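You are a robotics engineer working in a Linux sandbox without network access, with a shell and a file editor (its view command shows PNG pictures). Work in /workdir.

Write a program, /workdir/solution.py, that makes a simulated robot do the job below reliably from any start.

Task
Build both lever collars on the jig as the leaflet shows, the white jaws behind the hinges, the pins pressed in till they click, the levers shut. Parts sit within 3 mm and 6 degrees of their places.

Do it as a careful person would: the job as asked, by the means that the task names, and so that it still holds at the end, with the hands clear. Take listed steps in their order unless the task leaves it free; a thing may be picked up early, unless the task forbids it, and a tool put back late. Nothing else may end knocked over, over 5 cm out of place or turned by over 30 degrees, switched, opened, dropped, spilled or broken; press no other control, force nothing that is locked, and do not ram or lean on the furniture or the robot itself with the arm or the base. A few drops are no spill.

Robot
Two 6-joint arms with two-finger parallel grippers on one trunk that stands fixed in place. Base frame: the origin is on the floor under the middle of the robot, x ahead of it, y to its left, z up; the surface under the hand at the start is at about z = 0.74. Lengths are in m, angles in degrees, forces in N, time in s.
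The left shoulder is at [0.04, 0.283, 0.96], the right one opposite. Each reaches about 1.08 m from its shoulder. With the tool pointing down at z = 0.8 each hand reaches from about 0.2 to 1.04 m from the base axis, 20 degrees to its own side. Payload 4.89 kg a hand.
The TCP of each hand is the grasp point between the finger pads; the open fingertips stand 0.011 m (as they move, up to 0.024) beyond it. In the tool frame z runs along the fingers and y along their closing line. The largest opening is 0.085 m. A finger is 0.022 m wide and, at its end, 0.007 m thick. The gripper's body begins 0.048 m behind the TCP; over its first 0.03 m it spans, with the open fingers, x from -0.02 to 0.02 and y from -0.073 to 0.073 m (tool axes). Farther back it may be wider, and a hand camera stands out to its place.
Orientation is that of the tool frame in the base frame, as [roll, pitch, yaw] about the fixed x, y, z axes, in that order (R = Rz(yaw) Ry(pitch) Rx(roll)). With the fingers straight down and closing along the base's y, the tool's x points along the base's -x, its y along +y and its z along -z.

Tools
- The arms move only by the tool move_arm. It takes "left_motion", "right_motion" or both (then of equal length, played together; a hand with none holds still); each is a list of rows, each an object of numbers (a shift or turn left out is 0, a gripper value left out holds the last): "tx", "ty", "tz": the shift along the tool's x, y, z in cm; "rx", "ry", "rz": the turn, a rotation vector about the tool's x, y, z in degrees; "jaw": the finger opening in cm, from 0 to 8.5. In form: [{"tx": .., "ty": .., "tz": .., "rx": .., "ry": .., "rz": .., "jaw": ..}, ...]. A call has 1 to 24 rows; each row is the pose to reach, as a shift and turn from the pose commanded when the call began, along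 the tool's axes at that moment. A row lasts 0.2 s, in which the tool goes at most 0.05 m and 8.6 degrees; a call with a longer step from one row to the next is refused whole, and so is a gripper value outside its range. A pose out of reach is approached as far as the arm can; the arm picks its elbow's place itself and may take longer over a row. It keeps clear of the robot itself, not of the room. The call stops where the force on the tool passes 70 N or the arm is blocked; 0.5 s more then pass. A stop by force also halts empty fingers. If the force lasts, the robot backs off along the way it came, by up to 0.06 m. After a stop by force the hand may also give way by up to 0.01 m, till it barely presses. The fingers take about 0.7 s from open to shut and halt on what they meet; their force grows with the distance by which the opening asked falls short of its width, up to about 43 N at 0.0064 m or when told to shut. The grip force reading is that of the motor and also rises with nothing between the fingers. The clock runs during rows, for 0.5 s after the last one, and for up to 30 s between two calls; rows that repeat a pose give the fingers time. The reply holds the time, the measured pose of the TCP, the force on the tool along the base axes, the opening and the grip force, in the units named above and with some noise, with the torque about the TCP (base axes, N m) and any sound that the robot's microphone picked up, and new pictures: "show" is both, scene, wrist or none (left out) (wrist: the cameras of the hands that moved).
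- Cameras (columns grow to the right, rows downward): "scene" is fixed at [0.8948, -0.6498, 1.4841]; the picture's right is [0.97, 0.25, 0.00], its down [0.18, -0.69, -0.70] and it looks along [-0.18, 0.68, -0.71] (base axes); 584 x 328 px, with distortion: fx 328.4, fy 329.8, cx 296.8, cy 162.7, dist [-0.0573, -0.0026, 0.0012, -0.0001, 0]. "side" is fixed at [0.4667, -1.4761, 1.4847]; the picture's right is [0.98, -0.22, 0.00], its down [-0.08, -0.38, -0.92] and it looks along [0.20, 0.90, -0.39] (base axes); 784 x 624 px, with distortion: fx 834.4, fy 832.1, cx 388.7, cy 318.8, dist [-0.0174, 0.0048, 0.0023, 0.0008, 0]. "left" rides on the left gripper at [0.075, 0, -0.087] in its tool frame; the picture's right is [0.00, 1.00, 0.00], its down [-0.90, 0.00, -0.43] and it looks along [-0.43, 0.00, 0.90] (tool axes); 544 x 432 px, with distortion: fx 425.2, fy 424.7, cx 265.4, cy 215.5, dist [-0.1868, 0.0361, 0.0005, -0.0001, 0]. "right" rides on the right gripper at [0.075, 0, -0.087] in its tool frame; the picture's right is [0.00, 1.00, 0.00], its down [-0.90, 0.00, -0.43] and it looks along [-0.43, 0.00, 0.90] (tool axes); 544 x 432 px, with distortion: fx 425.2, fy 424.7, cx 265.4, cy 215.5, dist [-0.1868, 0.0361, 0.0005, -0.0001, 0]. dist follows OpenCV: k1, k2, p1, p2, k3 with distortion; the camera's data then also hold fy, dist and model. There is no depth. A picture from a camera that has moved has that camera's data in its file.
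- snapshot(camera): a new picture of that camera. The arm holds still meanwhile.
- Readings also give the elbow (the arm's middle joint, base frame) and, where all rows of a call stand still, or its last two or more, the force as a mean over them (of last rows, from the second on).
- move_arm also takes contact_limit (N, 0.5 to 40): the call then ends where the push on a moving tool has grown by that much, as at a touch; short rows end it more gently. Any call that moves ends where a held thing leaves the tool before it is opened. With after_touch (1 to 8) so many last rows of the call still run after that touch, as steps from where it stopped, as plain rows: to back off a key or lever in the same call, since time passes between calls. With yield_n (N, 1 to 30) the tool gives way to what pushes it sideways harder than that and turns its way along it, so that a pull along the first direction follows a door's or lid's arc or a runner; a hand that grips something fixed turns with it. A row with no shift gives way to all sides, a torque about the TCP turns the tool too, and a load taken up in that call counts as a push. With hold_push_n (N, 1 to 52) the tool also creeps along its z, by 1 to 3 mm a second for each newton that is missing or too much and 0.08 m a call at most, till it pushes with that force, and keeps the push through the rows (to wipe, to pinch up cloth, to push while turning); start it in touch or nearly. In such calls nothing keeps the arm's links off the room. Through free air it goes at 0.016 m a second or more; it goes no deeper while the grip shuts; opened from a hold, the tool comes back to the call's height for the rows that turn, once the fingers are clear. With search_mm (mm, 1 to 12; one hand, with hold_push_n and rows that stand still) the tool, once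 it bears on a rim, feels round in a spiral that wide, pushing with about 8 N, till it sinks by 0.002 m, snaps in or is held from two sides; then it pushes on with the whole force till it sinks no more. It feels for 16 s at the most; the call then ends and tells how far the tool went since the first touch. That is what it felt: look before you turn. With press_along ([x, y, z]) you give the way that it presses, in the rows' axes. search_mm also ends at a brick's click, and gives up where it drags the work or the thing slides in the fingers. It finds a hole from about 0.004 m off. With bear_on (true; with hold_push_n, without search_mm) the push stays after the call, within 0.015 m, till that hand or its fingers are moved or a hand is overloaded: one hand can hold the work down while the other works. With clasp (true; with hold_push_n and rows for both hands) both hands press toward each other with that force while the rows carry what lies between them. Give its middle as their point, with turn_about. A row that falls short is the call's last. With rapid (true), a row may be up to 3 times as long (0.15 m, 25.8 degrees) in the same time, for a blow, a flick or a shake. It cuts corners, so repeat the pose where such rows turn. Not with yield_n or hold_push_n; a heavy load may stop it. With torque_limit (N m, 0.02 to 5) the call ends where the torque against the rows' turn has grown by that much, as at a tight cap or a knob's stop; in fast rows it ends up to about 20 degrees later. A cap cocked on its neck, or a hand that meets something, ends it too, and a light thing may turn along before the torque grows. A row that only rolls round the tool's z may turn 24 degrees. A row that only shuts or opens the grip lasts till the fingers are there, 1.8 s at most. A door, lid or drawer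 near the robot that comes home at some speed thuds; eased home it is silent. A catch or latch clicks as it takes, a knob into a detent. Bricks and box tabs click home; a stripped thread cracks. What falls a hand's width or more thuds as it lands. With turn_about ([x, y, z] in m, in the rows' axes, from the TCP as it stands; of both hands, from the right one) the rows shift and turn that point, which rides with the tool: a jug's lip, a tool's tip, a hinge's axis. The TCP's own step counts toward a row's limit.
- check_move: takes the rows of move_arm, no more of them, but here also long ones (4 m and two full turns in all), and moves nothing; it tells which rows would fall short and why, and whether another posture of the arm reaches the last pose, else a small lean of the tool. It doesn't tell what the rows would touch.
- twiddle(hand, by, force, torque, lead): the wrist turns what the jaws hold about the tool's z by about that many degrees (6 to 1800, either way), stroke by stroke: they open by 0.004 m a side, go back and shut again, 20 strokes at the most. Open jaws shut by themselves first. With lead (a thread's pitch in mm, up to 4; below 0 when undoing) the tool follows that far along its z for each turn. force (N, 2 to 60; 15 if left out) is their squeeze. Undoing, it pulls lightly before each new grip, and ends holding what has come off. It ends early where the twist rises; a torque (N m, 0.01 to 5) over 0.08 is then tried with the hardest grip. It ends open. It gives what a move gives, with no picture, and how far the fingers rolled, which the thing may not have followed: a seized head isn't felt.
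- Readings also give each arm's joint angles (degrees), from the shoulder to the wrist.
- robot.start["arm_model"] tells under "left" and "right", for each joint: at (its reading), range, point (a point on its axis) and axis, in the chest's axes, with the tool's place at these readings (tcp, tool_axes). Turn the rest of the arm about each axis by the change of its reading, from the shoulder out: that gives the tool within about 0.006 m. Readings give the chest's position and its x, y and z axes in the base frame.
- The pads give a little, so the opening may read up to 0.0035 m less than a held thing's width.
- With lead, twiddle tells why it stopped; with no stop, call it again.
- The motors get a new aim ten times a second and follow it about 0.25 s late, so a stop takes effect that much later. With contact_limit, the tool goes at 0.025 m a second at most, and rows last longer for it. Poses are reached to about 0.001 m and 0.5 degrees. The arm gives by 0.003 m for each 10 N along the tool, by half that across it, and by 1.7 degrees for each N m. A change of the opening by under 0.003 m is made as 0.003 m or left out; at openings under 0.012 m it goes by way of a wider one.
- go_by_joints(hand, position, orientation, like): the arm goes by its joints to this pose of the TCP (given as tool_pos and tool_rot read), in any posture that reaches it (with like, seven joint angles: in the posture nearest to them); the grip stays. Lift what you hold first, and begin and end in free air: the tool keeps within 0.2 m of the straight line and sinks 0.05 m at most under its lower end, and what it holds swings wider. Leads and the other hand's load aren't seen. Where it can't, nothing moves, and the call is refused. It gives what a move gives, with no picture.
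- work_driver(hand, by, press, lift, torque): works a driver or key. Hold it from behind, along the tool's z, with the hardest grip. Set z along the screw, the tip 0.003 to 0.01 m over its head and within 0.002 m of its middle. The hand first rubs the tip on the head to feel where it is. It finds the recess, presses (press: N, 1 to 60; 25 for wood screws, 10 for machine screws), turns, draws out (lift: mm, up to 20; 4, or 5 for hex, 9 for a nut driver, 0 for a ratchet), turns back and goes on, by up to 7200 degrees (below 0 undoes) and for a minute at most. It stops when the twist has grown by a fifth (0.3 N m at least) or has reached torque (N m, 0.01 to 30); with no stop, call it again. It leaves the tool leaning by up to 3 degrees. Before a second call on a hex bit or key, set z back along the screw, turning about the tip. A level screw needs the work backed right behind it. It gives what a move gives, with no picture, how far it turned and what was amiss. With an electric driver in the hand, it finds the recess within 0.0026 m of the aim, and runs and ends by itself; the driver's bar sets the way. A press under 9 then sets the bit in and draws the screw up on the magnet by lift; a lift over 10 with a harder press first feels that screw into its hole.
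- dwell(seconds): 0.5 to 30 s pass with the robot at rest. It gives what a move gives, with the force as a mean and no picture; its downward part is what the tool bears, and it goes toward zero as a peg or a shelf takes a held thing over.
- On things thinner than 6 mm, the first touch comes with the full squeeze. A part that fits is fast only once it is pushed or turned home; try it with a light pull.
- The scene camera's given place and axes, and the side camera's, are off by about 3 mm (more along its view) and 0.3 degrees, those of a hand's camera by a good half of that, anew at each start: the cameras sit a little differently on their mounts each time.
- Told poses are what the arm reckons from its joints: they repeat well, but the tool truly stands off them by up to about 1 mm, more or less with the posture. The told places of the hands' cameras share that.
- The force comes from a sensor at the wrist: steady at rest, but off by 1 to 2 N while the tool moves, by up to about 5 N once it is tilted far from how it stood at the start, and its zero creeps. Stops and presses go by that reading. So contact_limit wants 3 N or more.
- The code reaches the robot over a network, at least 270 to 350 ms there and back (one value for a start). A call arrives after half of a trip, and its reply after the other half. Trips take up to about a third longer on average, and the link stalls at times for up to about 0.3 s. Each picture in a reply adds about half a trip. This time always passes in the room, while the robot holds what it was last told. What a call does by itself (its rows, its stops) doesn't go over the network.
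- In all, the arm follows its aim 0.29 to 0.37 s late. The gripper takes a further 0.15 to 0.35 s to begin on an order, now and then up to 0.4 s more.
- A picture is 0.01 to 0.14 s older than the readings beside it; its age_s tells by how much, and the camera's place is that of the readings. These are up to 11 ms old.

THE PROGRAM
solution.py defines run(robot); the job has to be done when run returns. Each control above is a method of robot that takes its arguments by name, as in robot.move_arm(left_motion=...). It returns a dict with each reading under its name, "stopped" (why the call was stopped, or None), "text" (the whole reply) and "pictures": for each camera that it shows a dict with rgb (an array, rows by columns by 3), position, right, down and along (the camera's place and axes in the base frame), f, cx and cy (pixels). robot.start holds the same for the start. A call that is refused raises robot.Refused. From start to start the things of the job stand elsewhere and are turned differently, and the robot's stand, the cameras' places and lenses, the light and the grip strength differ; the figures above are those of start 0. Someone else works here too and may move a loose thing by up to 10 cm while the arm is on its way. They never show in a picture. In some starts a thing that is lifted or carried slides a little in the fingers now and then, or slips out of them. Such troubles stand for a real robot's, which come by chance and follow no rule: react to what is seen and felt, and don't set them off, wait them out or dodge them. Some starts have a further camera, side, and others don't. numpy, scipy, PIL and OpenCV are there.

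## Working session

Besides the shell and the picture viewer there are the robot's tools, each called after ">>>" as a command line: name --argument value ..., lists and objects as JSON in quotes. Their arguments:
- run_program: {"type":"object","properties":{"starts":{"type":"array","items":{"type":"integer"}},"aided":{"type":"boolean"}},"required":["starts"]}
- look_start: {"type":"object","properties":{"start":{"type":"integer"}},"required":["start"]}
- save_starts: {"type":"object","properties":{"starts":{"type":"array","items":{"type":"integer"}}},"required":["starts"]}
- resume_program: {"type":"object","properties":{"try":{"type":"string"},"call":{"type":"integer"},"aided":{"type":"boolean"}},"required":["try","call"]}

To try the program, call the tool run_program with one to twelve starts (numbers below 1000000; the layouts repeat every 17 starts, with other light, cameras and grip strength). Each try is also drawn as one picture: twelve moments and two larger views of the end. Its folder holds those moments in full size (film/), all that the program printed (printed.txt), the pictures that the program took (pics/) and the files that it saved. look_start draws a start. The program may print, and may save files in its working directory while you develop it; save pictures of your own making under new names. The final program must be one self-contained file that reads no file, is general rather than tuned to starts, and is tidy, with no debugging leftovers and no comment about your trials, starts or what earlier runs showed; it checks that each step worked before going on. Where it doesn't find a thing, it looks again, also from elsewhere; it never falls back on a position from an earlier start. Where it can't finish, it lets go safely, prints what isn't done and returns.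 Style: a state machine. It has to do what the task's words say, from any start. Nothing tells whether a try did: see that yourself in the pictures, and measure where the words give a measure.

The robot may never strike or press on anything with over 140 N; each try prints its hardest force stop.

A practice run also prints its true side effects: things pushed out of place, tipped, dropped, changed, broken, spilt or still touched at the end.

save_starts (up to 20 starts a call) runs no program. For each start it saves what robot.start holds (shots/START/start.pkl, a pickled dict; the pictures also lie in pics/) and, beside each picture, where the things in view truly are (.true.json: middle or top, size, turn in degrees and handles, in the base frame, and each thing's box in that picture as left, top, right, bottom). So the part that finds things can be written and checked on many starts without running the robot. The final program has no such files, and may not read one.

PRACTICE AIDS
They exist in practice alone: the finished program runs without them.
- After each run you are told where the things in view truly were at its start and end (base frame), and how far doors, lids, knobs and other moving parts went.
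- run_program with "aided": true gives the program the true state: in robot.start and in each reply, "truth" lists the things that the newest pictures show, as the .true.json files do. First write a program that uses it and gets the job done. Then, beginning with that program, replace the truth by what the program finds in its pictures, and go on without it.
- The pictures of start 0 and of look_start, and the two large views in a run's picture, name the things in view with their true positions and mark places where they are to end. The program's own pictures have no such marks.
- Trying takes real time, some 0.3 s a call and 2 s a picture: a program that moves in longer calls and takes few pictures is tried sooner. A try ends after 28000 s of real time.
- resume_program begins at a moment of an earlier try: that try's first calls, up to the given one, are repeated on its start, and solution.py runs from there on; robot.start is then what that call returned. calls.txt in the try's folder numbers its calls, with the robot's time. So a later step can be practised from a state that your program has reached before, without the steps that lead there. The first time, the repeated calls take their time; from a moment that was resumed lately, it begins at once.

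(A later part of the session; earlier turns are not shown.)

```bash
cd /workdir; ls -la . src dev runs; wc -l src/* dev/*
```

```text
.:
total 72
drwxr-xr-x  9 agent agent  4096 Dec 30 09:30 .
drwxr-xr-x 22 root  root   4096 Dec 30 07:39 ..
drwxr-xr-x  2 agent agent  4096 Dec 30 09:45 dev
drwxr-xr-x  2 agent agent  4096 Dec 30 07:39 pics
drwxr-xr-x 11 agent agent  4096 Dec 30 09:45 runs
drwxr-xr-x 19 agent agent  4096 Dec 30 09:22 shots
-rw-r--r--  1 agent agent 28897 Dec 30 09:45 solution.py
drwxr-xr-x  2 agent agent  4096 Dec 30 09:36 src
drwxr-xr-x  3 agent agent  4096 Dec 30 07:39 start0
drwxr-xr-x  2 agent agent  4096 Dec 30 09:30 v

dev:
total 64
drwxr-xr-x 2 agent agent 4096 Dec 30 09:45 .
drwxr-xr-x 9 agent agent 4096 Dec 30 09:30 ..
-rw-r--r-- 1 agent agent 2826 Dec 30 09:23 base0.py
-rw-r--r-- 1 agent agent 2519 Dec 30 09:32 cal1.py
-rw-r--r-- 1 agent agent 1716 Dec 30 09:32 cal2.py
-rw-r--r-- 1 agent agent 1364 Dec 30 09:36 debug.py
-rw-r--r-- 1 agent agent 1235 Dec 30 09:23 e1.py
-rw-r--r-- 1 agent agent 1899 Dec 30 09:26 e2.py
-rw-r--r-- 1 agent agent 2265 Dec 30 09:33 e3.py
-rw-r--r-- 1 agent agent 3585 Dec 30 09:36 e4.py
-rw-r--r-- 1 agent agent 2517 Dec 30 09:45 e5.py
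-rw-r--r-- 1 agent agent 1420 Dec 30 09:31 lib.py
-rw-r--r-- 1 agent agent  980 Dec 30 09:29 mont.py
-rw-r--r-- 1 agent agent  766 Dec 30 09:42 pk.py
-rw-r--r-- 1 agent agent 1177 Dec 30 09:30 rect.py
-rw-r--r-- 1 agent agent 2587 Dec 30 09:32 shapes0.py

runs:
total 44
drwxr-xr-x 11 agent agent 4096 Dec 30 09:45 .
drwxr-xr-x  9 agent agent 4096 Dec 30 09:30 ..
drwxr-xr-x  4 agent agent 4096 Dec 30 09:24 002_start2
drwxr-xr-x  3 agent agent 4096 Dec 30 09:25 003_start2
drwxr-xr-x  4 agent agent 4096 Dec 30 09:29 004_start9
drwxr-xr-x  4 agent agent 4096 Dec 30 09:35 005_start9
drwxr-xr-x  4 agent agent 4096 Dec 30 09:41 006_start9
drwxr-xr-x  4 agent agent 4096 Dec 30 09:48 007_start0
drwxr-xr-x  4 agent agent 4096 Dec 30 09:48 007_start5
drwxr-xr-x  4 agent agent 4096 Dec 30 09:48 007_start7
drwxr-xr-x  4 agent agent 4096 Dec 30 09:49 007_start9

src:
total 36
drwxr-xr-x 2 agent agent  4096 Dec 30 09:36 .
drwxr-xr-x 9 agent agent  4096 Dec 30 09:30 ..
-rw-r--r-- 1 agent agent  7708 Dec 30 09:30 a_geometry.py
-rw-r--r-- 1 agent agent 10163 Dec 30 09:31 c_vision.py
-rw-r--r-- 1 agent agent  4558 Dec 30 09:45 d_arm.py
  200 src/a_geometry.py
  181 src/c_vision.py
  119 src/d_arm.py
   56 dev/base0.py
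   37 dev/cal1.py
   22 dev/cal2.py
   26 dev/debug.py
   21 dev/e1.py
   32 dev/e2.py
   36 dev/e3.py
   51 dev/e4.py
   41 dev/e5.py
   28 dev/lib.py
   17 dev/mont.py
   12 dev/pk.py
   17 dev/rect.py
   36 dev/shapes0.py
  932 total
```

```bash
cd /workdir; cat src/a_geometry.py dev/shapes0.py
```

```text
import itertools

import cv2
import numpy as np
from scipy import ndimage
from scipy.spatial.transform import Rotation

# ----------------------------------------------------------------------------
# Geometry.  Lengths are in mm, angles in degrees, poses are 4 x 4 matrices.
# ----------------------------------------------------------------------------

X, Y, Z = np.eye(3)


def unit(v):
    v = np.asarray(v, float)
    return v / np.maximum(np.linalg.norm(v, axis=-1, keepdims=True), 1e-12)


def pose(at=(0, 0, 0), axes=None):
    T = np.eye(4)
    T[:3, 3] = at
    if axes is not None:
        T[:3, :3] = axes
    return T


def shift(x=0.0, y=0.0, z=0.0):
    return pose((x, y, z))


def turn(axis, angle):
    return pose(axes=Rotation.from_rotvec(unit(axis) * angle, degrees=True).as_matrix())


def inv(T):
    return pose(-T[:3, :3].T @ T[:3, 3], T[:3, :3].T)


def apply(T, points):
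    return np.asarray(points, float) @ T[:3, :3].T + T[:3, 3]


def nudge(v):
    """The pose that shifts by v[:3] and turns by the rotation vector v[3:]."""
    return pose(v[:3], Rotation.from_rotvec(v[3:], degrees=True).as_matrix())


def difference(A, B):
    """The v for which A @ nudge(v) is B."""
    D = inv(A) @ B
    return np.r_[D[:3, 3], Rotation.from_matrix(D[:3, :3]).as_rotvec(degrees=True)]


def apart(A, B):
    """Distance and angle between two poses."""
    v = difference(A, B)
    return np.linalg.norm(v[:3]), np.linalg.norm(v[3:])


def angle_between(a, b):
    return np.degrees(np.arccos(np.clip(unit(a) @ unit(b), -1, 1)))


def heading(v):
    return np.degrees(np.arctan2(v[1], v[0]))


def wrap(angle):
    return (angle + 180.0) % 360.0 - 180.0


def circle(radius, n=20, phase=0.0):
    a = np.radians(phase + np.arange(n) * 360.0 / n)
    return radius * np.c_[np.cos(a), np.sin(a)]


def octagon(apothem):
    return circle(apothem / np.cos(np.pi / 8), 8, -22.5)


def rectangle(x0, x1, y0, y1):
    return np.array([(x0, y0), (x1, y0), (x1, y1), (x0, y1)], float)


class Solid:
    """A convex prism or frustum between two heights, made of one stuff."""

    def __init__(self, stuff, foot, z0, z1, top=None, smooth=False, place=None):
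        foot = np.asarray(foot, float)
        top = foot if top is None else np.asarray(top, float)
        n = len(foot)
        i, j = np.arange(n), (np.arange(n) + 1) % n
        corners = np.r_[np.c_[foot, np.full(n, z0)], np.c_[top, np.full(n, z1)]]
        if place is not None:
            corners = apply(place, corners)
        sides = np.cross(corners[j] - corners[i], corners[n + i] - corners[i])
        cap = np.cross(corners[1] - corners[0], corners[2] - corners[1])
        normals = unit(np.r_[sides, [cap, cap]])
        on_face = corners[np.r_[i, 0, n]]
        normals *= np.sign(np.sum(normals * (on_face - corners.mean(0)), 1))[:, None]
        self.stuff, self.corners, self.normals = stuff, corners, normals
        self.offsets = np.sum(normals * on_face, 1)
        self.edges = np.r_[np.c_[i, j], np.c_[n + i, n + j], np.c_[j, n + j]]
        self.edge_faces = np.r_[np.c_[i, np.full(n, n)], np.c_[i, np.full(n, n + 1)], np.c_[i, j]]
        self.edge_smooth = np.r_[np.zeros(2 * n, bool), np.full(n, smooth)]


def cylinder(stuff, radius, z0, z1, top_radius=None, at=(0, 0), n=20):
    wider = 2 / (1 + np.cos(np.pi / n))
    top = None if top_radius is None else circle(top_radius * wider, n) + at
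    return Solid(stuff, circle(radius * wider, n) + at, z0, z1, top, smooth=True)


def bore(radius, at, z, side=1):
    """The rim of a hole in a face that looks up (side 1) or down (side -1)."""
    rim = np.c_[circle(radius * 1.006, 20) + at, np.full(20, z)]
    return rim, side * Z


class Shape:
    """A union of convex solids, with lines drawn on it, that can cast rays and list its edges."""

    def __init__(self, solids, lines=()):
        self.solids = solids
        width = max(len(s.normals) for s in solids)
        self.normals = np.array([np.resize(s.normals, (width, 3)) for s in solids])
        self.offsets = np.array([np.resize(s.offsets, width) for s in solids])
        self.stuffs = np.array([s.stuff for s in solids])
        self.corners = np.concatenate([s.corners for s in solids])
        self.middles = np.array([s.corners.mean(0) for s in solids])
        self.radii = np.array([np.linalg.norm(s.corners - s.corners.mean(0), axis=1).max() for s in solids])
        ends = [s.corners[s.edges] for s in solids]
        faces = [s.normals[s.edge_faces] for s in solids]
        smooth = [s.edge_smooth for s in solids]
        solid_edges = sum(map(len, ends))
        for loop, normal in lines:
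            ends.append(np.stack([loop, np.roll(loop, -1, 0)], 1))
            faces.append(np.tile(normal, (len(loop), 2, 1)))
            smooth.append(np.zeros(len(loop), bool))
        self.ends, self.faces, self.smooth = map(np.concatenate, (ends, faces, smooth))
        self.drawn = np.arange(len(self.ends)) >= solid_edges

    def cast(self, origin, rays):
        """For each unit ray: the distance to the first hit, the stuff there (0: none) and its normal."""
        depth, stuff, normal = np.full(len(rays), np.inf), np.zeros(len(rays), int), np.zeros((len(rays), 3))
        to_middle = self.middles - origin
        near = np.sum(to_middle ** 2, 1) - (rays @ to_middle.T) ** 2 < self.radii ** 2
        for k in np.flatnonzero(near.any(0)):
            rows = np.flatnonzero(near[:, k])
            slope = rays[rows] @ self.normals[k].T
            t = (self.offsets[k] - self.normals[k] @ origin) / np.where(np.abs(slope) < 1e-9, 1e-9, slope)
            entering = np.where(slope <= -1e-9, t, -np.inf)
            face = entering.argmax(1)
            enter, leave = entering.max(1), np.where(slope > -1e-9, t, np.inf).min(1)
            hit = (enter < leave) & (enter > 0) & (enter < depth[rows])
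            depth[rows[hit]], stuff[rows[hit]] = enter[hit], self.stuffs[k]
            normal[rows[hit]] = self.normals[k][face[hit]]
        return depth, stuff, normal

    def gap(self, points):
        """How far each point lies outside the shape at least (below 0: inside)."""
        return np.min([(points @ s.normals.T - s.offsets).max(1) for s in self.solids], 0)

    def skin(self, spacing):
        """Points on all edges and faces, about that far apart."""
        points = []
        for s in self.solids:
            n = len(s.corners) // 2
            for t in np.linspace(0, 1, int(np.linalg.norm(s.corners[n] - s.corners[0]) / spacing) + 2):
                loop = s.corners[:n] * (1 - t) + s.corners[n:] * t
                for a, b in zip(loop, np.roll(loop, -1, 0)):
                    points.append(np.linspace(a, b, int(np.linalg.norm(b - a) / spacing) + 1, endpoint=False))
        return np.concatenate(points)


class Thing:
    """A shape at a pose."""

    def __init__(self, shape, at):
        self.shape, self.at = shape, at

    def cast(self, origin, rays):
        depth, stuff, normal = self.shape.cast(apply(inv(self.at), origin), rays @ self.at[:3, :3])
        return depth, stuff, normal @ self.at[:3, :3].T

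    def gap(self, points):
        return self.shape.gap(apply(inv(self.at), points))


def cast(things, origin, rays):
    """The first hits of rays among several things: distance, stuff, normal, index of the thing."""
    depth, stuff = np.full(len(rays), np.inf), np.zeros(len(rays), int)
    normal, which = np.zeros((len(rays), 3)), np.full(len(rays), -1)
    for k, thing in enumerate(things):
        d, s, n = thing.cast(origin, rays)
        nearer = d < depth
        depth[nearer], stuff[nearer], normal[nearer], which[nearer] = d[nearer], s[nearer], n[nearer], k
    return depth, stuff, normal, which

ORANGE, BLUE, WOOD, BLACK, WHITE, STEEL, FINGER, RUBBER = range(1, 9)
FEATURELESS = (STEEL,)
T8 = np.tan(np.pi / 8)
def wall(a, b): return np.array([(a, -a * T8), (b, -b * T8), (b, b * T8), (a, a * T8)])
def ring_shape(ao=37.5, am=32.5, ai=26, H=36, led=4.8, lw=9.5, le=54.5, hx=46.5, hr=3.3, l0=4.7, l1=31.2, l2=36, lb=0):
    S = []
    for k in range(8):
        P = turn(Z, 45 * k)
        S.append(Solid(ORANGE, wall(ai if k % 2 else am, ao), 0, H, place=P))
        if k % 2 == 0: S.append(Solid(ORANGE, wall(ai, am), 0, led, place=P))
    S.append(Solid(ORANGE, rectangle(ao, le, -lw, lw), lb, l0)); S.append(Solid(ORANGE, rectangle(ao, le, -lw, lw), l1, l2))
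    return Shape(S, [bore(hr, (hx, 0), l0), bore(hr, (hx, 0), l2)])
def lever_shape(R=7.5, r=3.3, H=25, H1=24, H2=24, H3=24, z1=0, z2=0,z3=0, a0=5, a1=2, b1=21, a2=-22, b2=42, a3=-33, b3=56.8, c0=-3, c1=-5.4, d1=17.9, c2=-26.9, d2=37.8, c3=-37.1, d3=54):
    O = [(a0, 5), (a1, b1), (a2, b2), (a3, b3)]; I = [(c0, 5), (c1, d1), (c2, d2), (c3, d3)]
    S = [cylinder(BLACK, R, 0, H)] + [Solid(BLACK, [O[k], O[k + 1], I[k + 1], I[k]], (z1,z2,z3)[k], (H1,H2,H3)[k]) for k in range(3)]
    return Shape(S, [bore(r, (0, 0), H), bore(r, (0, 0), 0, -1)])
def jig_shape(hx=62.5, hy=120, H=13, bx=8, by=65, by2=-45, ba=24.6, bh=5, ch=0, rh=5.5, p0=-52.3, q0=-16.7, q1=-23.5, p2=-27.2, q2=-46, p3=-18.7, q3=-37.4, p4=-39):
    S = [Solid(BLUE, rectangle(-hx, hx, -hy, hy), -H, 0)]
    for s in (by, by2):
        P = shift(bx, s)
        S.append(Solid(STEEL, octagon(ba), 0, bh, octagon(ba - ch), place=P))
        S.append(Solid(STEEL, [(p0, q0), (p0, q1), (p2, q2), (p3, q3), (p4, q0)], 0, rh, place=P))
    return Shape(S)
def pad_shape(stuff=BLACK, t=3.4, wb=12.5, wf=9.8, H=31):
    return Shape([Solid(stuff, [(-t, -wf), (t, -wb), (t, wb), (-t, wf)], 0, H)])
def pin_shape(r=2.8, R=6, L=44, h=9, tl=3, tr=1.5):
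    return Shape([cylinder(STEEL, tr, 0, tl, r), cylinder(STEEL, r, tl, L - h), cylinder(STEEL, R, L - h, L)])
def holder_shape(R=9, H=30, r=3.3):
    return Shape([cylinder(WOOD, R, 0, H)], [bore(r, (0, 0), H)])
def rack_shape(g=4.2, t=4, H=15, L=92):
    return Shape([Solid(WOOD, rectangle(g, g + t, -L, L), 0, H), Solid(WOOD, rectangle(-g - t, -g, -L, L), 0, H)])
def tip_of(w): return 11 + np.sqrt(57.5 ** 2 - (w / 2 - 5.5) ** 2) - 44
def fingers_hiding(w):
    t = tip_of(w)
    return Shape([Solid(FINGER, rectangle(-12, 12, s * (w / 2 - 1), s * (w / 2 + 16)), t - 40, t + 1) for s in (-1, 1)] +
                 [Solid(FINGER, rectangle(-20, 20, s * (w / 2 + 2), s * 70), -70, t - 36) for s in (-1, 1)])
```

```bash
cd /workdir; cat src/c_vision.py src/d_arm.py dev/debug.py
```

```text
# ----------------------------------------------------------------------------
# Vision: the known shapes are fitted to the edges in the pictures.
# ----------------------------------------------------------------------------

class View:
    """One picture with its camera.  `told` is the camera's pose as given, `at` as calibrated."""

    def __init__(self, picture, mount=None):
        axes = np.array([picture["right"], picture["down"], picture["along"]], float).T
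        self.told = pose(1000 * np.array(picture["position"], float), Rotation.from_matrix(axes).as_matrix())
        self.at = self.told if mount is None else self.told @ nudge(mount)
        self.focal = np.array([picture["f"], picture.get("fy", picture["f"])], float)
        self.centre = np.array([picture["cx"], picture["cy"]], float)
        self.dist = np.array(picture.get("dist", np.zeros(5)), float)
        self.rgb = np.asarray(picture["rgb"], np.float32)
        self.size = np.array(self.rgb.shape[1::-1])
        self.hand = self.tool = self.opening = None
        self.hiding = []
        self._tints = {}

    def _bend(self, p):
        k1, k2, p1, p2, k3 = self.dist
        x, y = p[..., 0], p[..., 1]
        r2 = np.minimum(x * x + y * y, 1.5)
        grow = 1 + r2 * (k1 + r2 * (k2 + r2 * k3))
        return np.stack([x * grow + 2 * p1 * x * y + p2 * (r2 + 2 * x * x),
                         y * grow + 2 * p2 * x * y + p1 * (r2 + 2 * y * y)], -1)

    def project(self, points, at=None):
        local = apply(inv(self.at if at is None else at), points)
        return self._bend(local[..., :2] / np.maximum(local[..., 2:], 1.0)) * self.focal + self.centre

    def rays(self, pixels, at=None):
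        bent = (np.asarray(pixels, float) - self.centre) / self.focal
        p = bent.copy()
        for _ in range(10):
            p += bent - self._bend(p)
        return unit(np.concatenate([p, np.ones_like(p[..., :1])], -1)) @ (self.at if at is None else at)[:3, :3].T

    def on_level(self, pixels, z):
        """Where the pixels' rays meet the level z."""
        rays = self.rays(pixels)
        return self.at[:3, 3] + rays * ((z - self.at[2, 3]) / np.minimum(rays[..., 2:], -1e-3))

    def inside(self, pixels, margin=2):
        return np.all((pixels >= margin) & (pixels <= self.size - 1 - margin), -1)

    def tint(self, stuff):
        """A picture that is high where the colour is that of the stuff and low on its surroundings."""
        if stuff not in self._tints:
            self._tints[stuff] = TINTS[stuff](cv2.GaussianBlur(self.rgb, (0, 0), 0.7)).astype(np.float32)
        return self._tints[stuff]


def sample(image, pixels):
    flat = np.asarray(pixels, np.float32).reshape(-1, pixels.shape[-2], 2)
    values = cv2.remap(image, flat[..., 0], flat[..., 1], cv2.INTER_CUBIC, borderMode=cv2.BORDER_REPLICATE)
    return values.reshape(pixels.shape[:-1] + image.shape[2:])


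def lightness(rgb):
    return np.log(rgb.mean(-1) + 12)


TINTS = {
    ORANGE: lambda c: 2.0 * (c[..., 0] - np.maximum(c[..., 1], c[..., 2])) / (c[..., 0] + 15),
    BLUE: lambda c: 2.0 * (c[..., 2] - c[..., 0]) / (c[..., 2] + 15),
    WOOD: lambda c: 2.0 * (c[..., 0] - c[..., 2]) / (c[..., 0] + 15),
    BLACK: lambda c: -lightness(c),
}


class Edges:
    """Points on those edges of one thing that a view should show."""

    def __init__(self, view, camera, thing, others, spacing=4.0):
        shape, eye = thing.shape, camera[:3, 3]
        facing = np.einsum("efk,ek->ef", shape.faces, apply(inv(thing.at), eye) - shape.ends.mean(1)) > 0
        shown = np.flatnonzero(np.where(shape.smooth, facing[:, 0] != facing[:, 1], facing.any(1)))
        tips = view.project(apply(thing.at, shape.ends[shown]), camera)
        share = np.minimum(np.linalg.norm(tips[:, 1] - tips[:, 0], axis=1) / spacing, 80)
        count = np.diff(np.floor(np.r_[0, np.cumsum(share)] + 0.5)).astype(int)
        self.edge = np.repeat(shown, count)
        self.part = (np.arange(count.sum()) - np.repeat(np.cumsum(count) - count, count) + 0.5) / np.repeat(count, count)
        points = self.points(thing)
        pixels = view.project(points, camera)
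        along = unit(shape.ends[self.edge, 1] - shape.ends[self.edge, 0]) @ thing.at[:3, :3].T
        along = unit(view.project(points + 0.1 * along, camera) - pixels)
        across = along[:, ::-1] * (1, -1)
        distance = np.linalg.norm(points - eye, axis=1)
        rays = np.r_[unit(points - eye), view.rays(pixels - 0.7 * across, camera), view.rays(pixels + 0.7 * across, camera)]
        depth, stuff, normal, which = (a.reshape((3, len(points)) + a.shape[1:])
                                       for a in cast([thing] + list(others), eye, rays))
        with np.errstate(invalid="ignore"):
            step = ~(np.abs(depth[1] - depth[2]) < 2.5 + distance / 100)
        crease = (np.sum(normal[1] * normal[2], 1) < 0.9) | (stuff[1] != stuff[2])
        flip = np.where(which[1] == which[2], depth[2] < depth[1], which[2] == 0)
        across[flip] *= -1
        own, beyond = np.where(flip, stuff[2], stuff[1]), np.where(flip, stuff[1], stuff[2])
        outline = (which[1] == 0) != (which[2] == 0)
        veiled = ((which[1:] > 0) & (depth[1:] < distance - 1)).any(0)
        keep = (view.inside(pixels, 4) & ((points - eye) @ camera[:3, 2] > 20) & (depth[0] > distance - 0.15) & ~veiled
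                & (which[1:] == 0).any(0) & (step | crease | outline | shape.drawn[self.edge])
                & ~((own == beyond) & np.isin(own, FEATURELESS) & ~shape.drawn[self.edge]))
        self.edge, self.part, self.pixels, self.across = self.edge[keep], self.part[keep], pixels[keep], across[keep]
        self.own, self.beyond, self.outline = own[keep], beyond[keep], outline[keep]

    def points(self, thing):
        a, b = thing.shape.ends[self.edge, 0], thing.shape.ends[self.edge, 1]
        return apply(thing.at, a + (b - a) * self.part[:, None])

    def measure(self, view, reach):
        """Looks across each point for the edge in the picture: sets `found` (pixels) and `trust` (0 to 1)."""
        self.found, self.trust = self.pixels.copy(), np.zeros(len(self.pixels))
        if not len(self.pixels):
            return
        steps = np.arange(-reach - 1.5, reach + 1.6, 0.5)
        lines = self.pixels[:, None] + steps[:, None] * self.across[:, None]
        along = self.across[:, None, ::-1] * (1, -1)
        colour = sum(sample(view.rgb, lines + k * along) for k in (-1.2, 0, 1.2)) / 3
        slope = ndimage.gaussian_filter1d(colour, 1.3, axis=1, order=1, mode="nearest") * 2
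        strength = np.sqrt(np.mean(slope ** 2, -1))
        merit = strength / (colour.mean(-1) + 30) * 8
        for stuff in TINTS:
            for sign, here, there in ((-1, self.own, self.beyond), (1, self.beyond, self.own)):
                rows = (here == stuff) & (there != stuff)
                if rows.any():
                    tint = sum(sample(view.tint(stuff), lines[rows] + k * along[rows]) for k in (-1.2, 1.2)) / 2
                    change = sign * ndimage.gaussian_filter1d(tint, 2.0, axis=1, order=1, mode="nearest") * 2
                    merit[rows] *= np.clip(change / 0.05, 0.02, 1.0)
        peak = np.zeros_like(strength, bool)
        peak[:, 3:-3] = (strength[:, 3:-3] >= strength[:, 2:-4]) & (strength[:, 3:-3] > strength[:, 4:-2])
        score = peak * np.tanh(merit / 1.5) * np.exp(-0.5 * (steps / (0.8 * reach)) ** 2)
        rows, best = np.arange(len(score)), np.clip(score.argmax(1), 1, len(steps) - 2)
        before, top, after = (strength[rows, best + k] for k in (-1, 0, 1))
        offset = steps[best] + 0.25 * np.clip((before - after) / np.minimum(before - 2 * top + after, -1e-6), -1, 1)
        self.found = self.pixels + offset[:, None] * self.across
        self.trust = peak[rows, best] * np.clip((merit[rows, best] - 0.08) / 0.35, 0, 1) * np.clip(top / 2.5 - 0.3, 0, 1)


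class Fit:
    """Finds the numbers v for which scenes(v) best explains the edges in the pictures.

    scenes(v) lists (view, camera pose, things to fit, other things that may hide them).
    `spread` is how far each number is expected to lie from 0.
    """

    def __init__(self, scenes, spread, reaches=(6, 4, 2.5, 2), start=None, spacing=4.0):
        spread = np.asarray(spread, float)
        self.v = np.zeros(len(spread)) if start is None else np.array(start, float)
        self.scenes, self.doubt = scenes, spread
        for reach in reaches:
            self.edges = []
            for k, (view, camera, things, others) in enumerate(scenes(self.v)):
                for n, thing in enumerate(things):
                    edges = Edges(view, camera, thing, things[:n] + things[n + 1:] + list(others), spacing)
                    edges.measure(view, reach)
                    self.edges.append((k, n, edges))
            self.trust = np.concatenate([e.trust for _, _, e in self.edges])
            self.outline = np.concatenate([e.outline for _, _, e in self.edges])
            self.misses = self._misses(self.v)
            slopes = np.array([(self._misses(self.v + d) - self.misses) / 0.01 for d in 0.01 * np.eye(len(spread))]).T
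            move = np.zeros(len(spread))
            for width in np.geomspace(reach, max(0.2 * reach, 0.5), 8):
                left = self.misses + slopes @ move
                weight = self.trust / (1 + (left / width) ** 2) ** 2 / 0.6 ** 2
                self.information = slopes.T @ (slopes * weight[:, None]) + np.diag(spread ** -2.0)
                move -= np.linalg.solve(self.information, slopes.T @ (weight * left) + (self.v + move) / spread ** 2)
            self.v = self.v + move
            self.misses = self._misses(self.v)
        self.doubt = np.sqrt(np.diag(np.linalg.inv(self.information)))
        self.agree = self.trust * np.exp(-0.5 * (self.misses / 0.8) ** 2)
        self.count = len(self.agree)
        self.score = float(self.agree.sum() / max(self.count, 15))

    def _misses(self, v):
        scenes = self.scenes(v)
        return np.concatenate([np.sum((scenes[k][0].project(e.points(scenes[k][2][n]), scenes[k][1]) - e.found) * e.across, 1)
                               for k, n, e in self.edges])


# ----------------------------------------------------------------------------
# The arms.
# ----------------------------------------------------------------------------

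DOWN = np.diag([-1.0, 1.0, -1.0, 1.0])


def upright(at, yaw=0.0):
    """The tool pose with the fingers straight down; at yaw 0 the camera is on the robot's side."""
    return pose(at) @ turn(Z, yaw) @ DOWN


def split(T):
    """A tool's orientation as a lean (rotation vector) that follows a yaw of the upright tool."""
    axis = np.cross(-Z, T[:3, 2])
    lean = unit(axis) * angle_between(-Z, T[:3, 2])
    flat = nudge(np.r_[0, 0, 0, -lean]) @ T @ DOWN
    return lean, heading(flat[:3, 0])


class Trouble(Exception):
    """A step did not go as planned."""


class Hand:
    """One arm with its gripper and camera."""

    def __init__(self, link, name):
        self.link, self.name = link, name
        self.side = 1 if name == "left" else -1
        self.mount = np.zeros(6)

    def _reading(self, key):
        return np.array(self.link.readings[f"{self.name}_{key}"], float)

    @property
    def tool(self):
        return pose(1000 * self._reading("tool_pos"),
                    Rotation.from_euler("xyz", self._reading("tool_rot"), degrees=True).as_matrix())

    @property
    def force(self):
        return self._reading("ft_force")

    @property
    def opening(self):
        return 1000 * float(self._reading("grip_width"))

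    def azimuth(self, at):
        """Where the arm's plane points with the tool there; the wrist turns 175 degrees either way from it."""
        reach = np.array(at[:2]) - (60, 420 * self.side)
        return heading(reach) + self.side * np.degrees(np.arcsin(134 / max(np.linalg.norm(reach), 200)))

    def roll(self, T):
        """About how far the wrist is turned from its middle at that pose."""
        return wrap(split(T)[1] - self.azimuth(T[:3, 3] - 140 * T[:3, 2]))

    def between(self, A, B, step, swing):
        """The poses on the way from A to B; the wrist never passes the end of its range."""
        (lean_a, yaw_a), (lean_b, yaw_b) = split(A), split(B)
        spin = wrap(yaw_b - yaw_a)
        spin += 360 * np.round((self.roll(B) - self.roll(A) - spin) / 360)
        n = int(max(1, np.ceil(np.linalg.norm(B[:3, 3] - A[:3, 3]) / step),
                    np.ceil((abs(spin) + np.linalg.norm(lean_b - lean_a)) / swing)))
        return [nudge(np.r_[A[:3, 3] * (1 - t) + B[:3, 3] * t, lean_a * (1 - t) + lean_b * t])
                @ turn(Z, yaw_a + spin * t) @ DOWN for t in np.arange(1, n + 1) / n]

    def _play(self, poses, jaw=None, **options):
        rows, base = [], self.tool
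        for T in poses:
            v = difference(base, T) / (10, 10, 10, 1, 1, 1)
            rows.append(dict(zip(("tx", "ty", "tz", "rx", "ry", "rz"), map(float, v))))
            if jaw is not None:
                rows[-1]["jaw"] = float(np.clip(jaw, 0, 85)) / 10
        return self.link.call("move_arm", **{self.name + "_motion": rows}, **options)

    def move(self, *goals, jaw=None, step=40.0, swing=8.0, rest=0, **options):
        """Goes through the goals.  Tells whether it got to the end without a stop."""
        path, last = [], self.tool
        for goal in goals:
            path += self.between(last, goal, step, swing)
            last = goal
        path += [last] * rest
        size = int(np.ceil(len(path) / np.ceil(len(path) / 21)))
        for k in range(0, len(path), size):
            if self._play(path[k:k + size], jaw, **options)["stopped"]:
                return False
        return True

    def settle(self, goal, within=0.25, tries=4):
        """Takes up the play of the joints till the readings show the tool at the goal."""
        for _ in range(tries):
            miss = goal[:3, 3] - self.tool[:3, 3]
            if np.linalg.norm(miss) <= within:
                break
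            self._play([pose(goal[:3, 3], self.tool[:3, :3])])

    def grip(self, width):
        self._play([self.tool], width)
        return self.opening

    def look(self):
        view = View(self.link.call("snapshot", camera=self.name)["pictures"][self.name], self.mount)
        view.hand, view.tool, view.opening = self, self.tool, self.opening
        return view


class Link:
    """The line to the robot; keeps the latest readings."""

    def __init__(self, robot):
        self.robot, self.readings = robot, dict(robot.start)

    def call(self, control, **arguments):
        reply = getattr(self.robot, control)(**arguments)
        self.readings.update(reply)
        return reply


# ---- development wrapper (not part of the final program) ----
import pickle as _pickle, json as _json
np.set_printoptions(precision=2, suppress=True, linewidth=200)
_LOG = open("log.txt", "w")
_N = [0]
def log(*a):
    print(f"[{_N[0]}]", *a, file=_LOG, flush=True)
_call0 = Link.call
def _call(self, control, **arguments):
    reply = _call0(self, control, **arguments)
    _N[0] += 1
    R = self.readings
    extra = [l for l in reply["text"].split("\n") if not l.startswith(("left", "right", "chest", "time", "stopped in"))]
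    s = ""
    for h in ("left", "right"):
        if h + "_motion" in arguments or (control == "dwell"):
            s += f" {h[0]} p{np.array(R[h + '_tool_pos']) * 1000} r{R[h + '_tool_rot']} F{R[h + '_ft_force']} w{R[h + '_grip_width'] * 1000:.1f} g{R[h + '_gripper_force']}"
    with open("trace.txt", "a") as f:
        print(f"[{_N[0]}] t{R['time']} {control}{s}", {k: v for k, v in arguments.items() if not k.endswith("_motion")} or "", "STOP " + reply["stopped"][:90] if reply["stopped"] else "", extra or "", file=f)
    if reply.get("pictures"):
        _pickle.dump((reply["pictures"], {k: v for k, v in R.items() if k not in ("pictures", "arm_model")}), open(f"c{_N[0]:03d}.pk", "wb"))
    return reply
Link.call = _call
def truth(link, name):
    return [t for t in link.readings.get("truth", []) if t["name"] == name]
```

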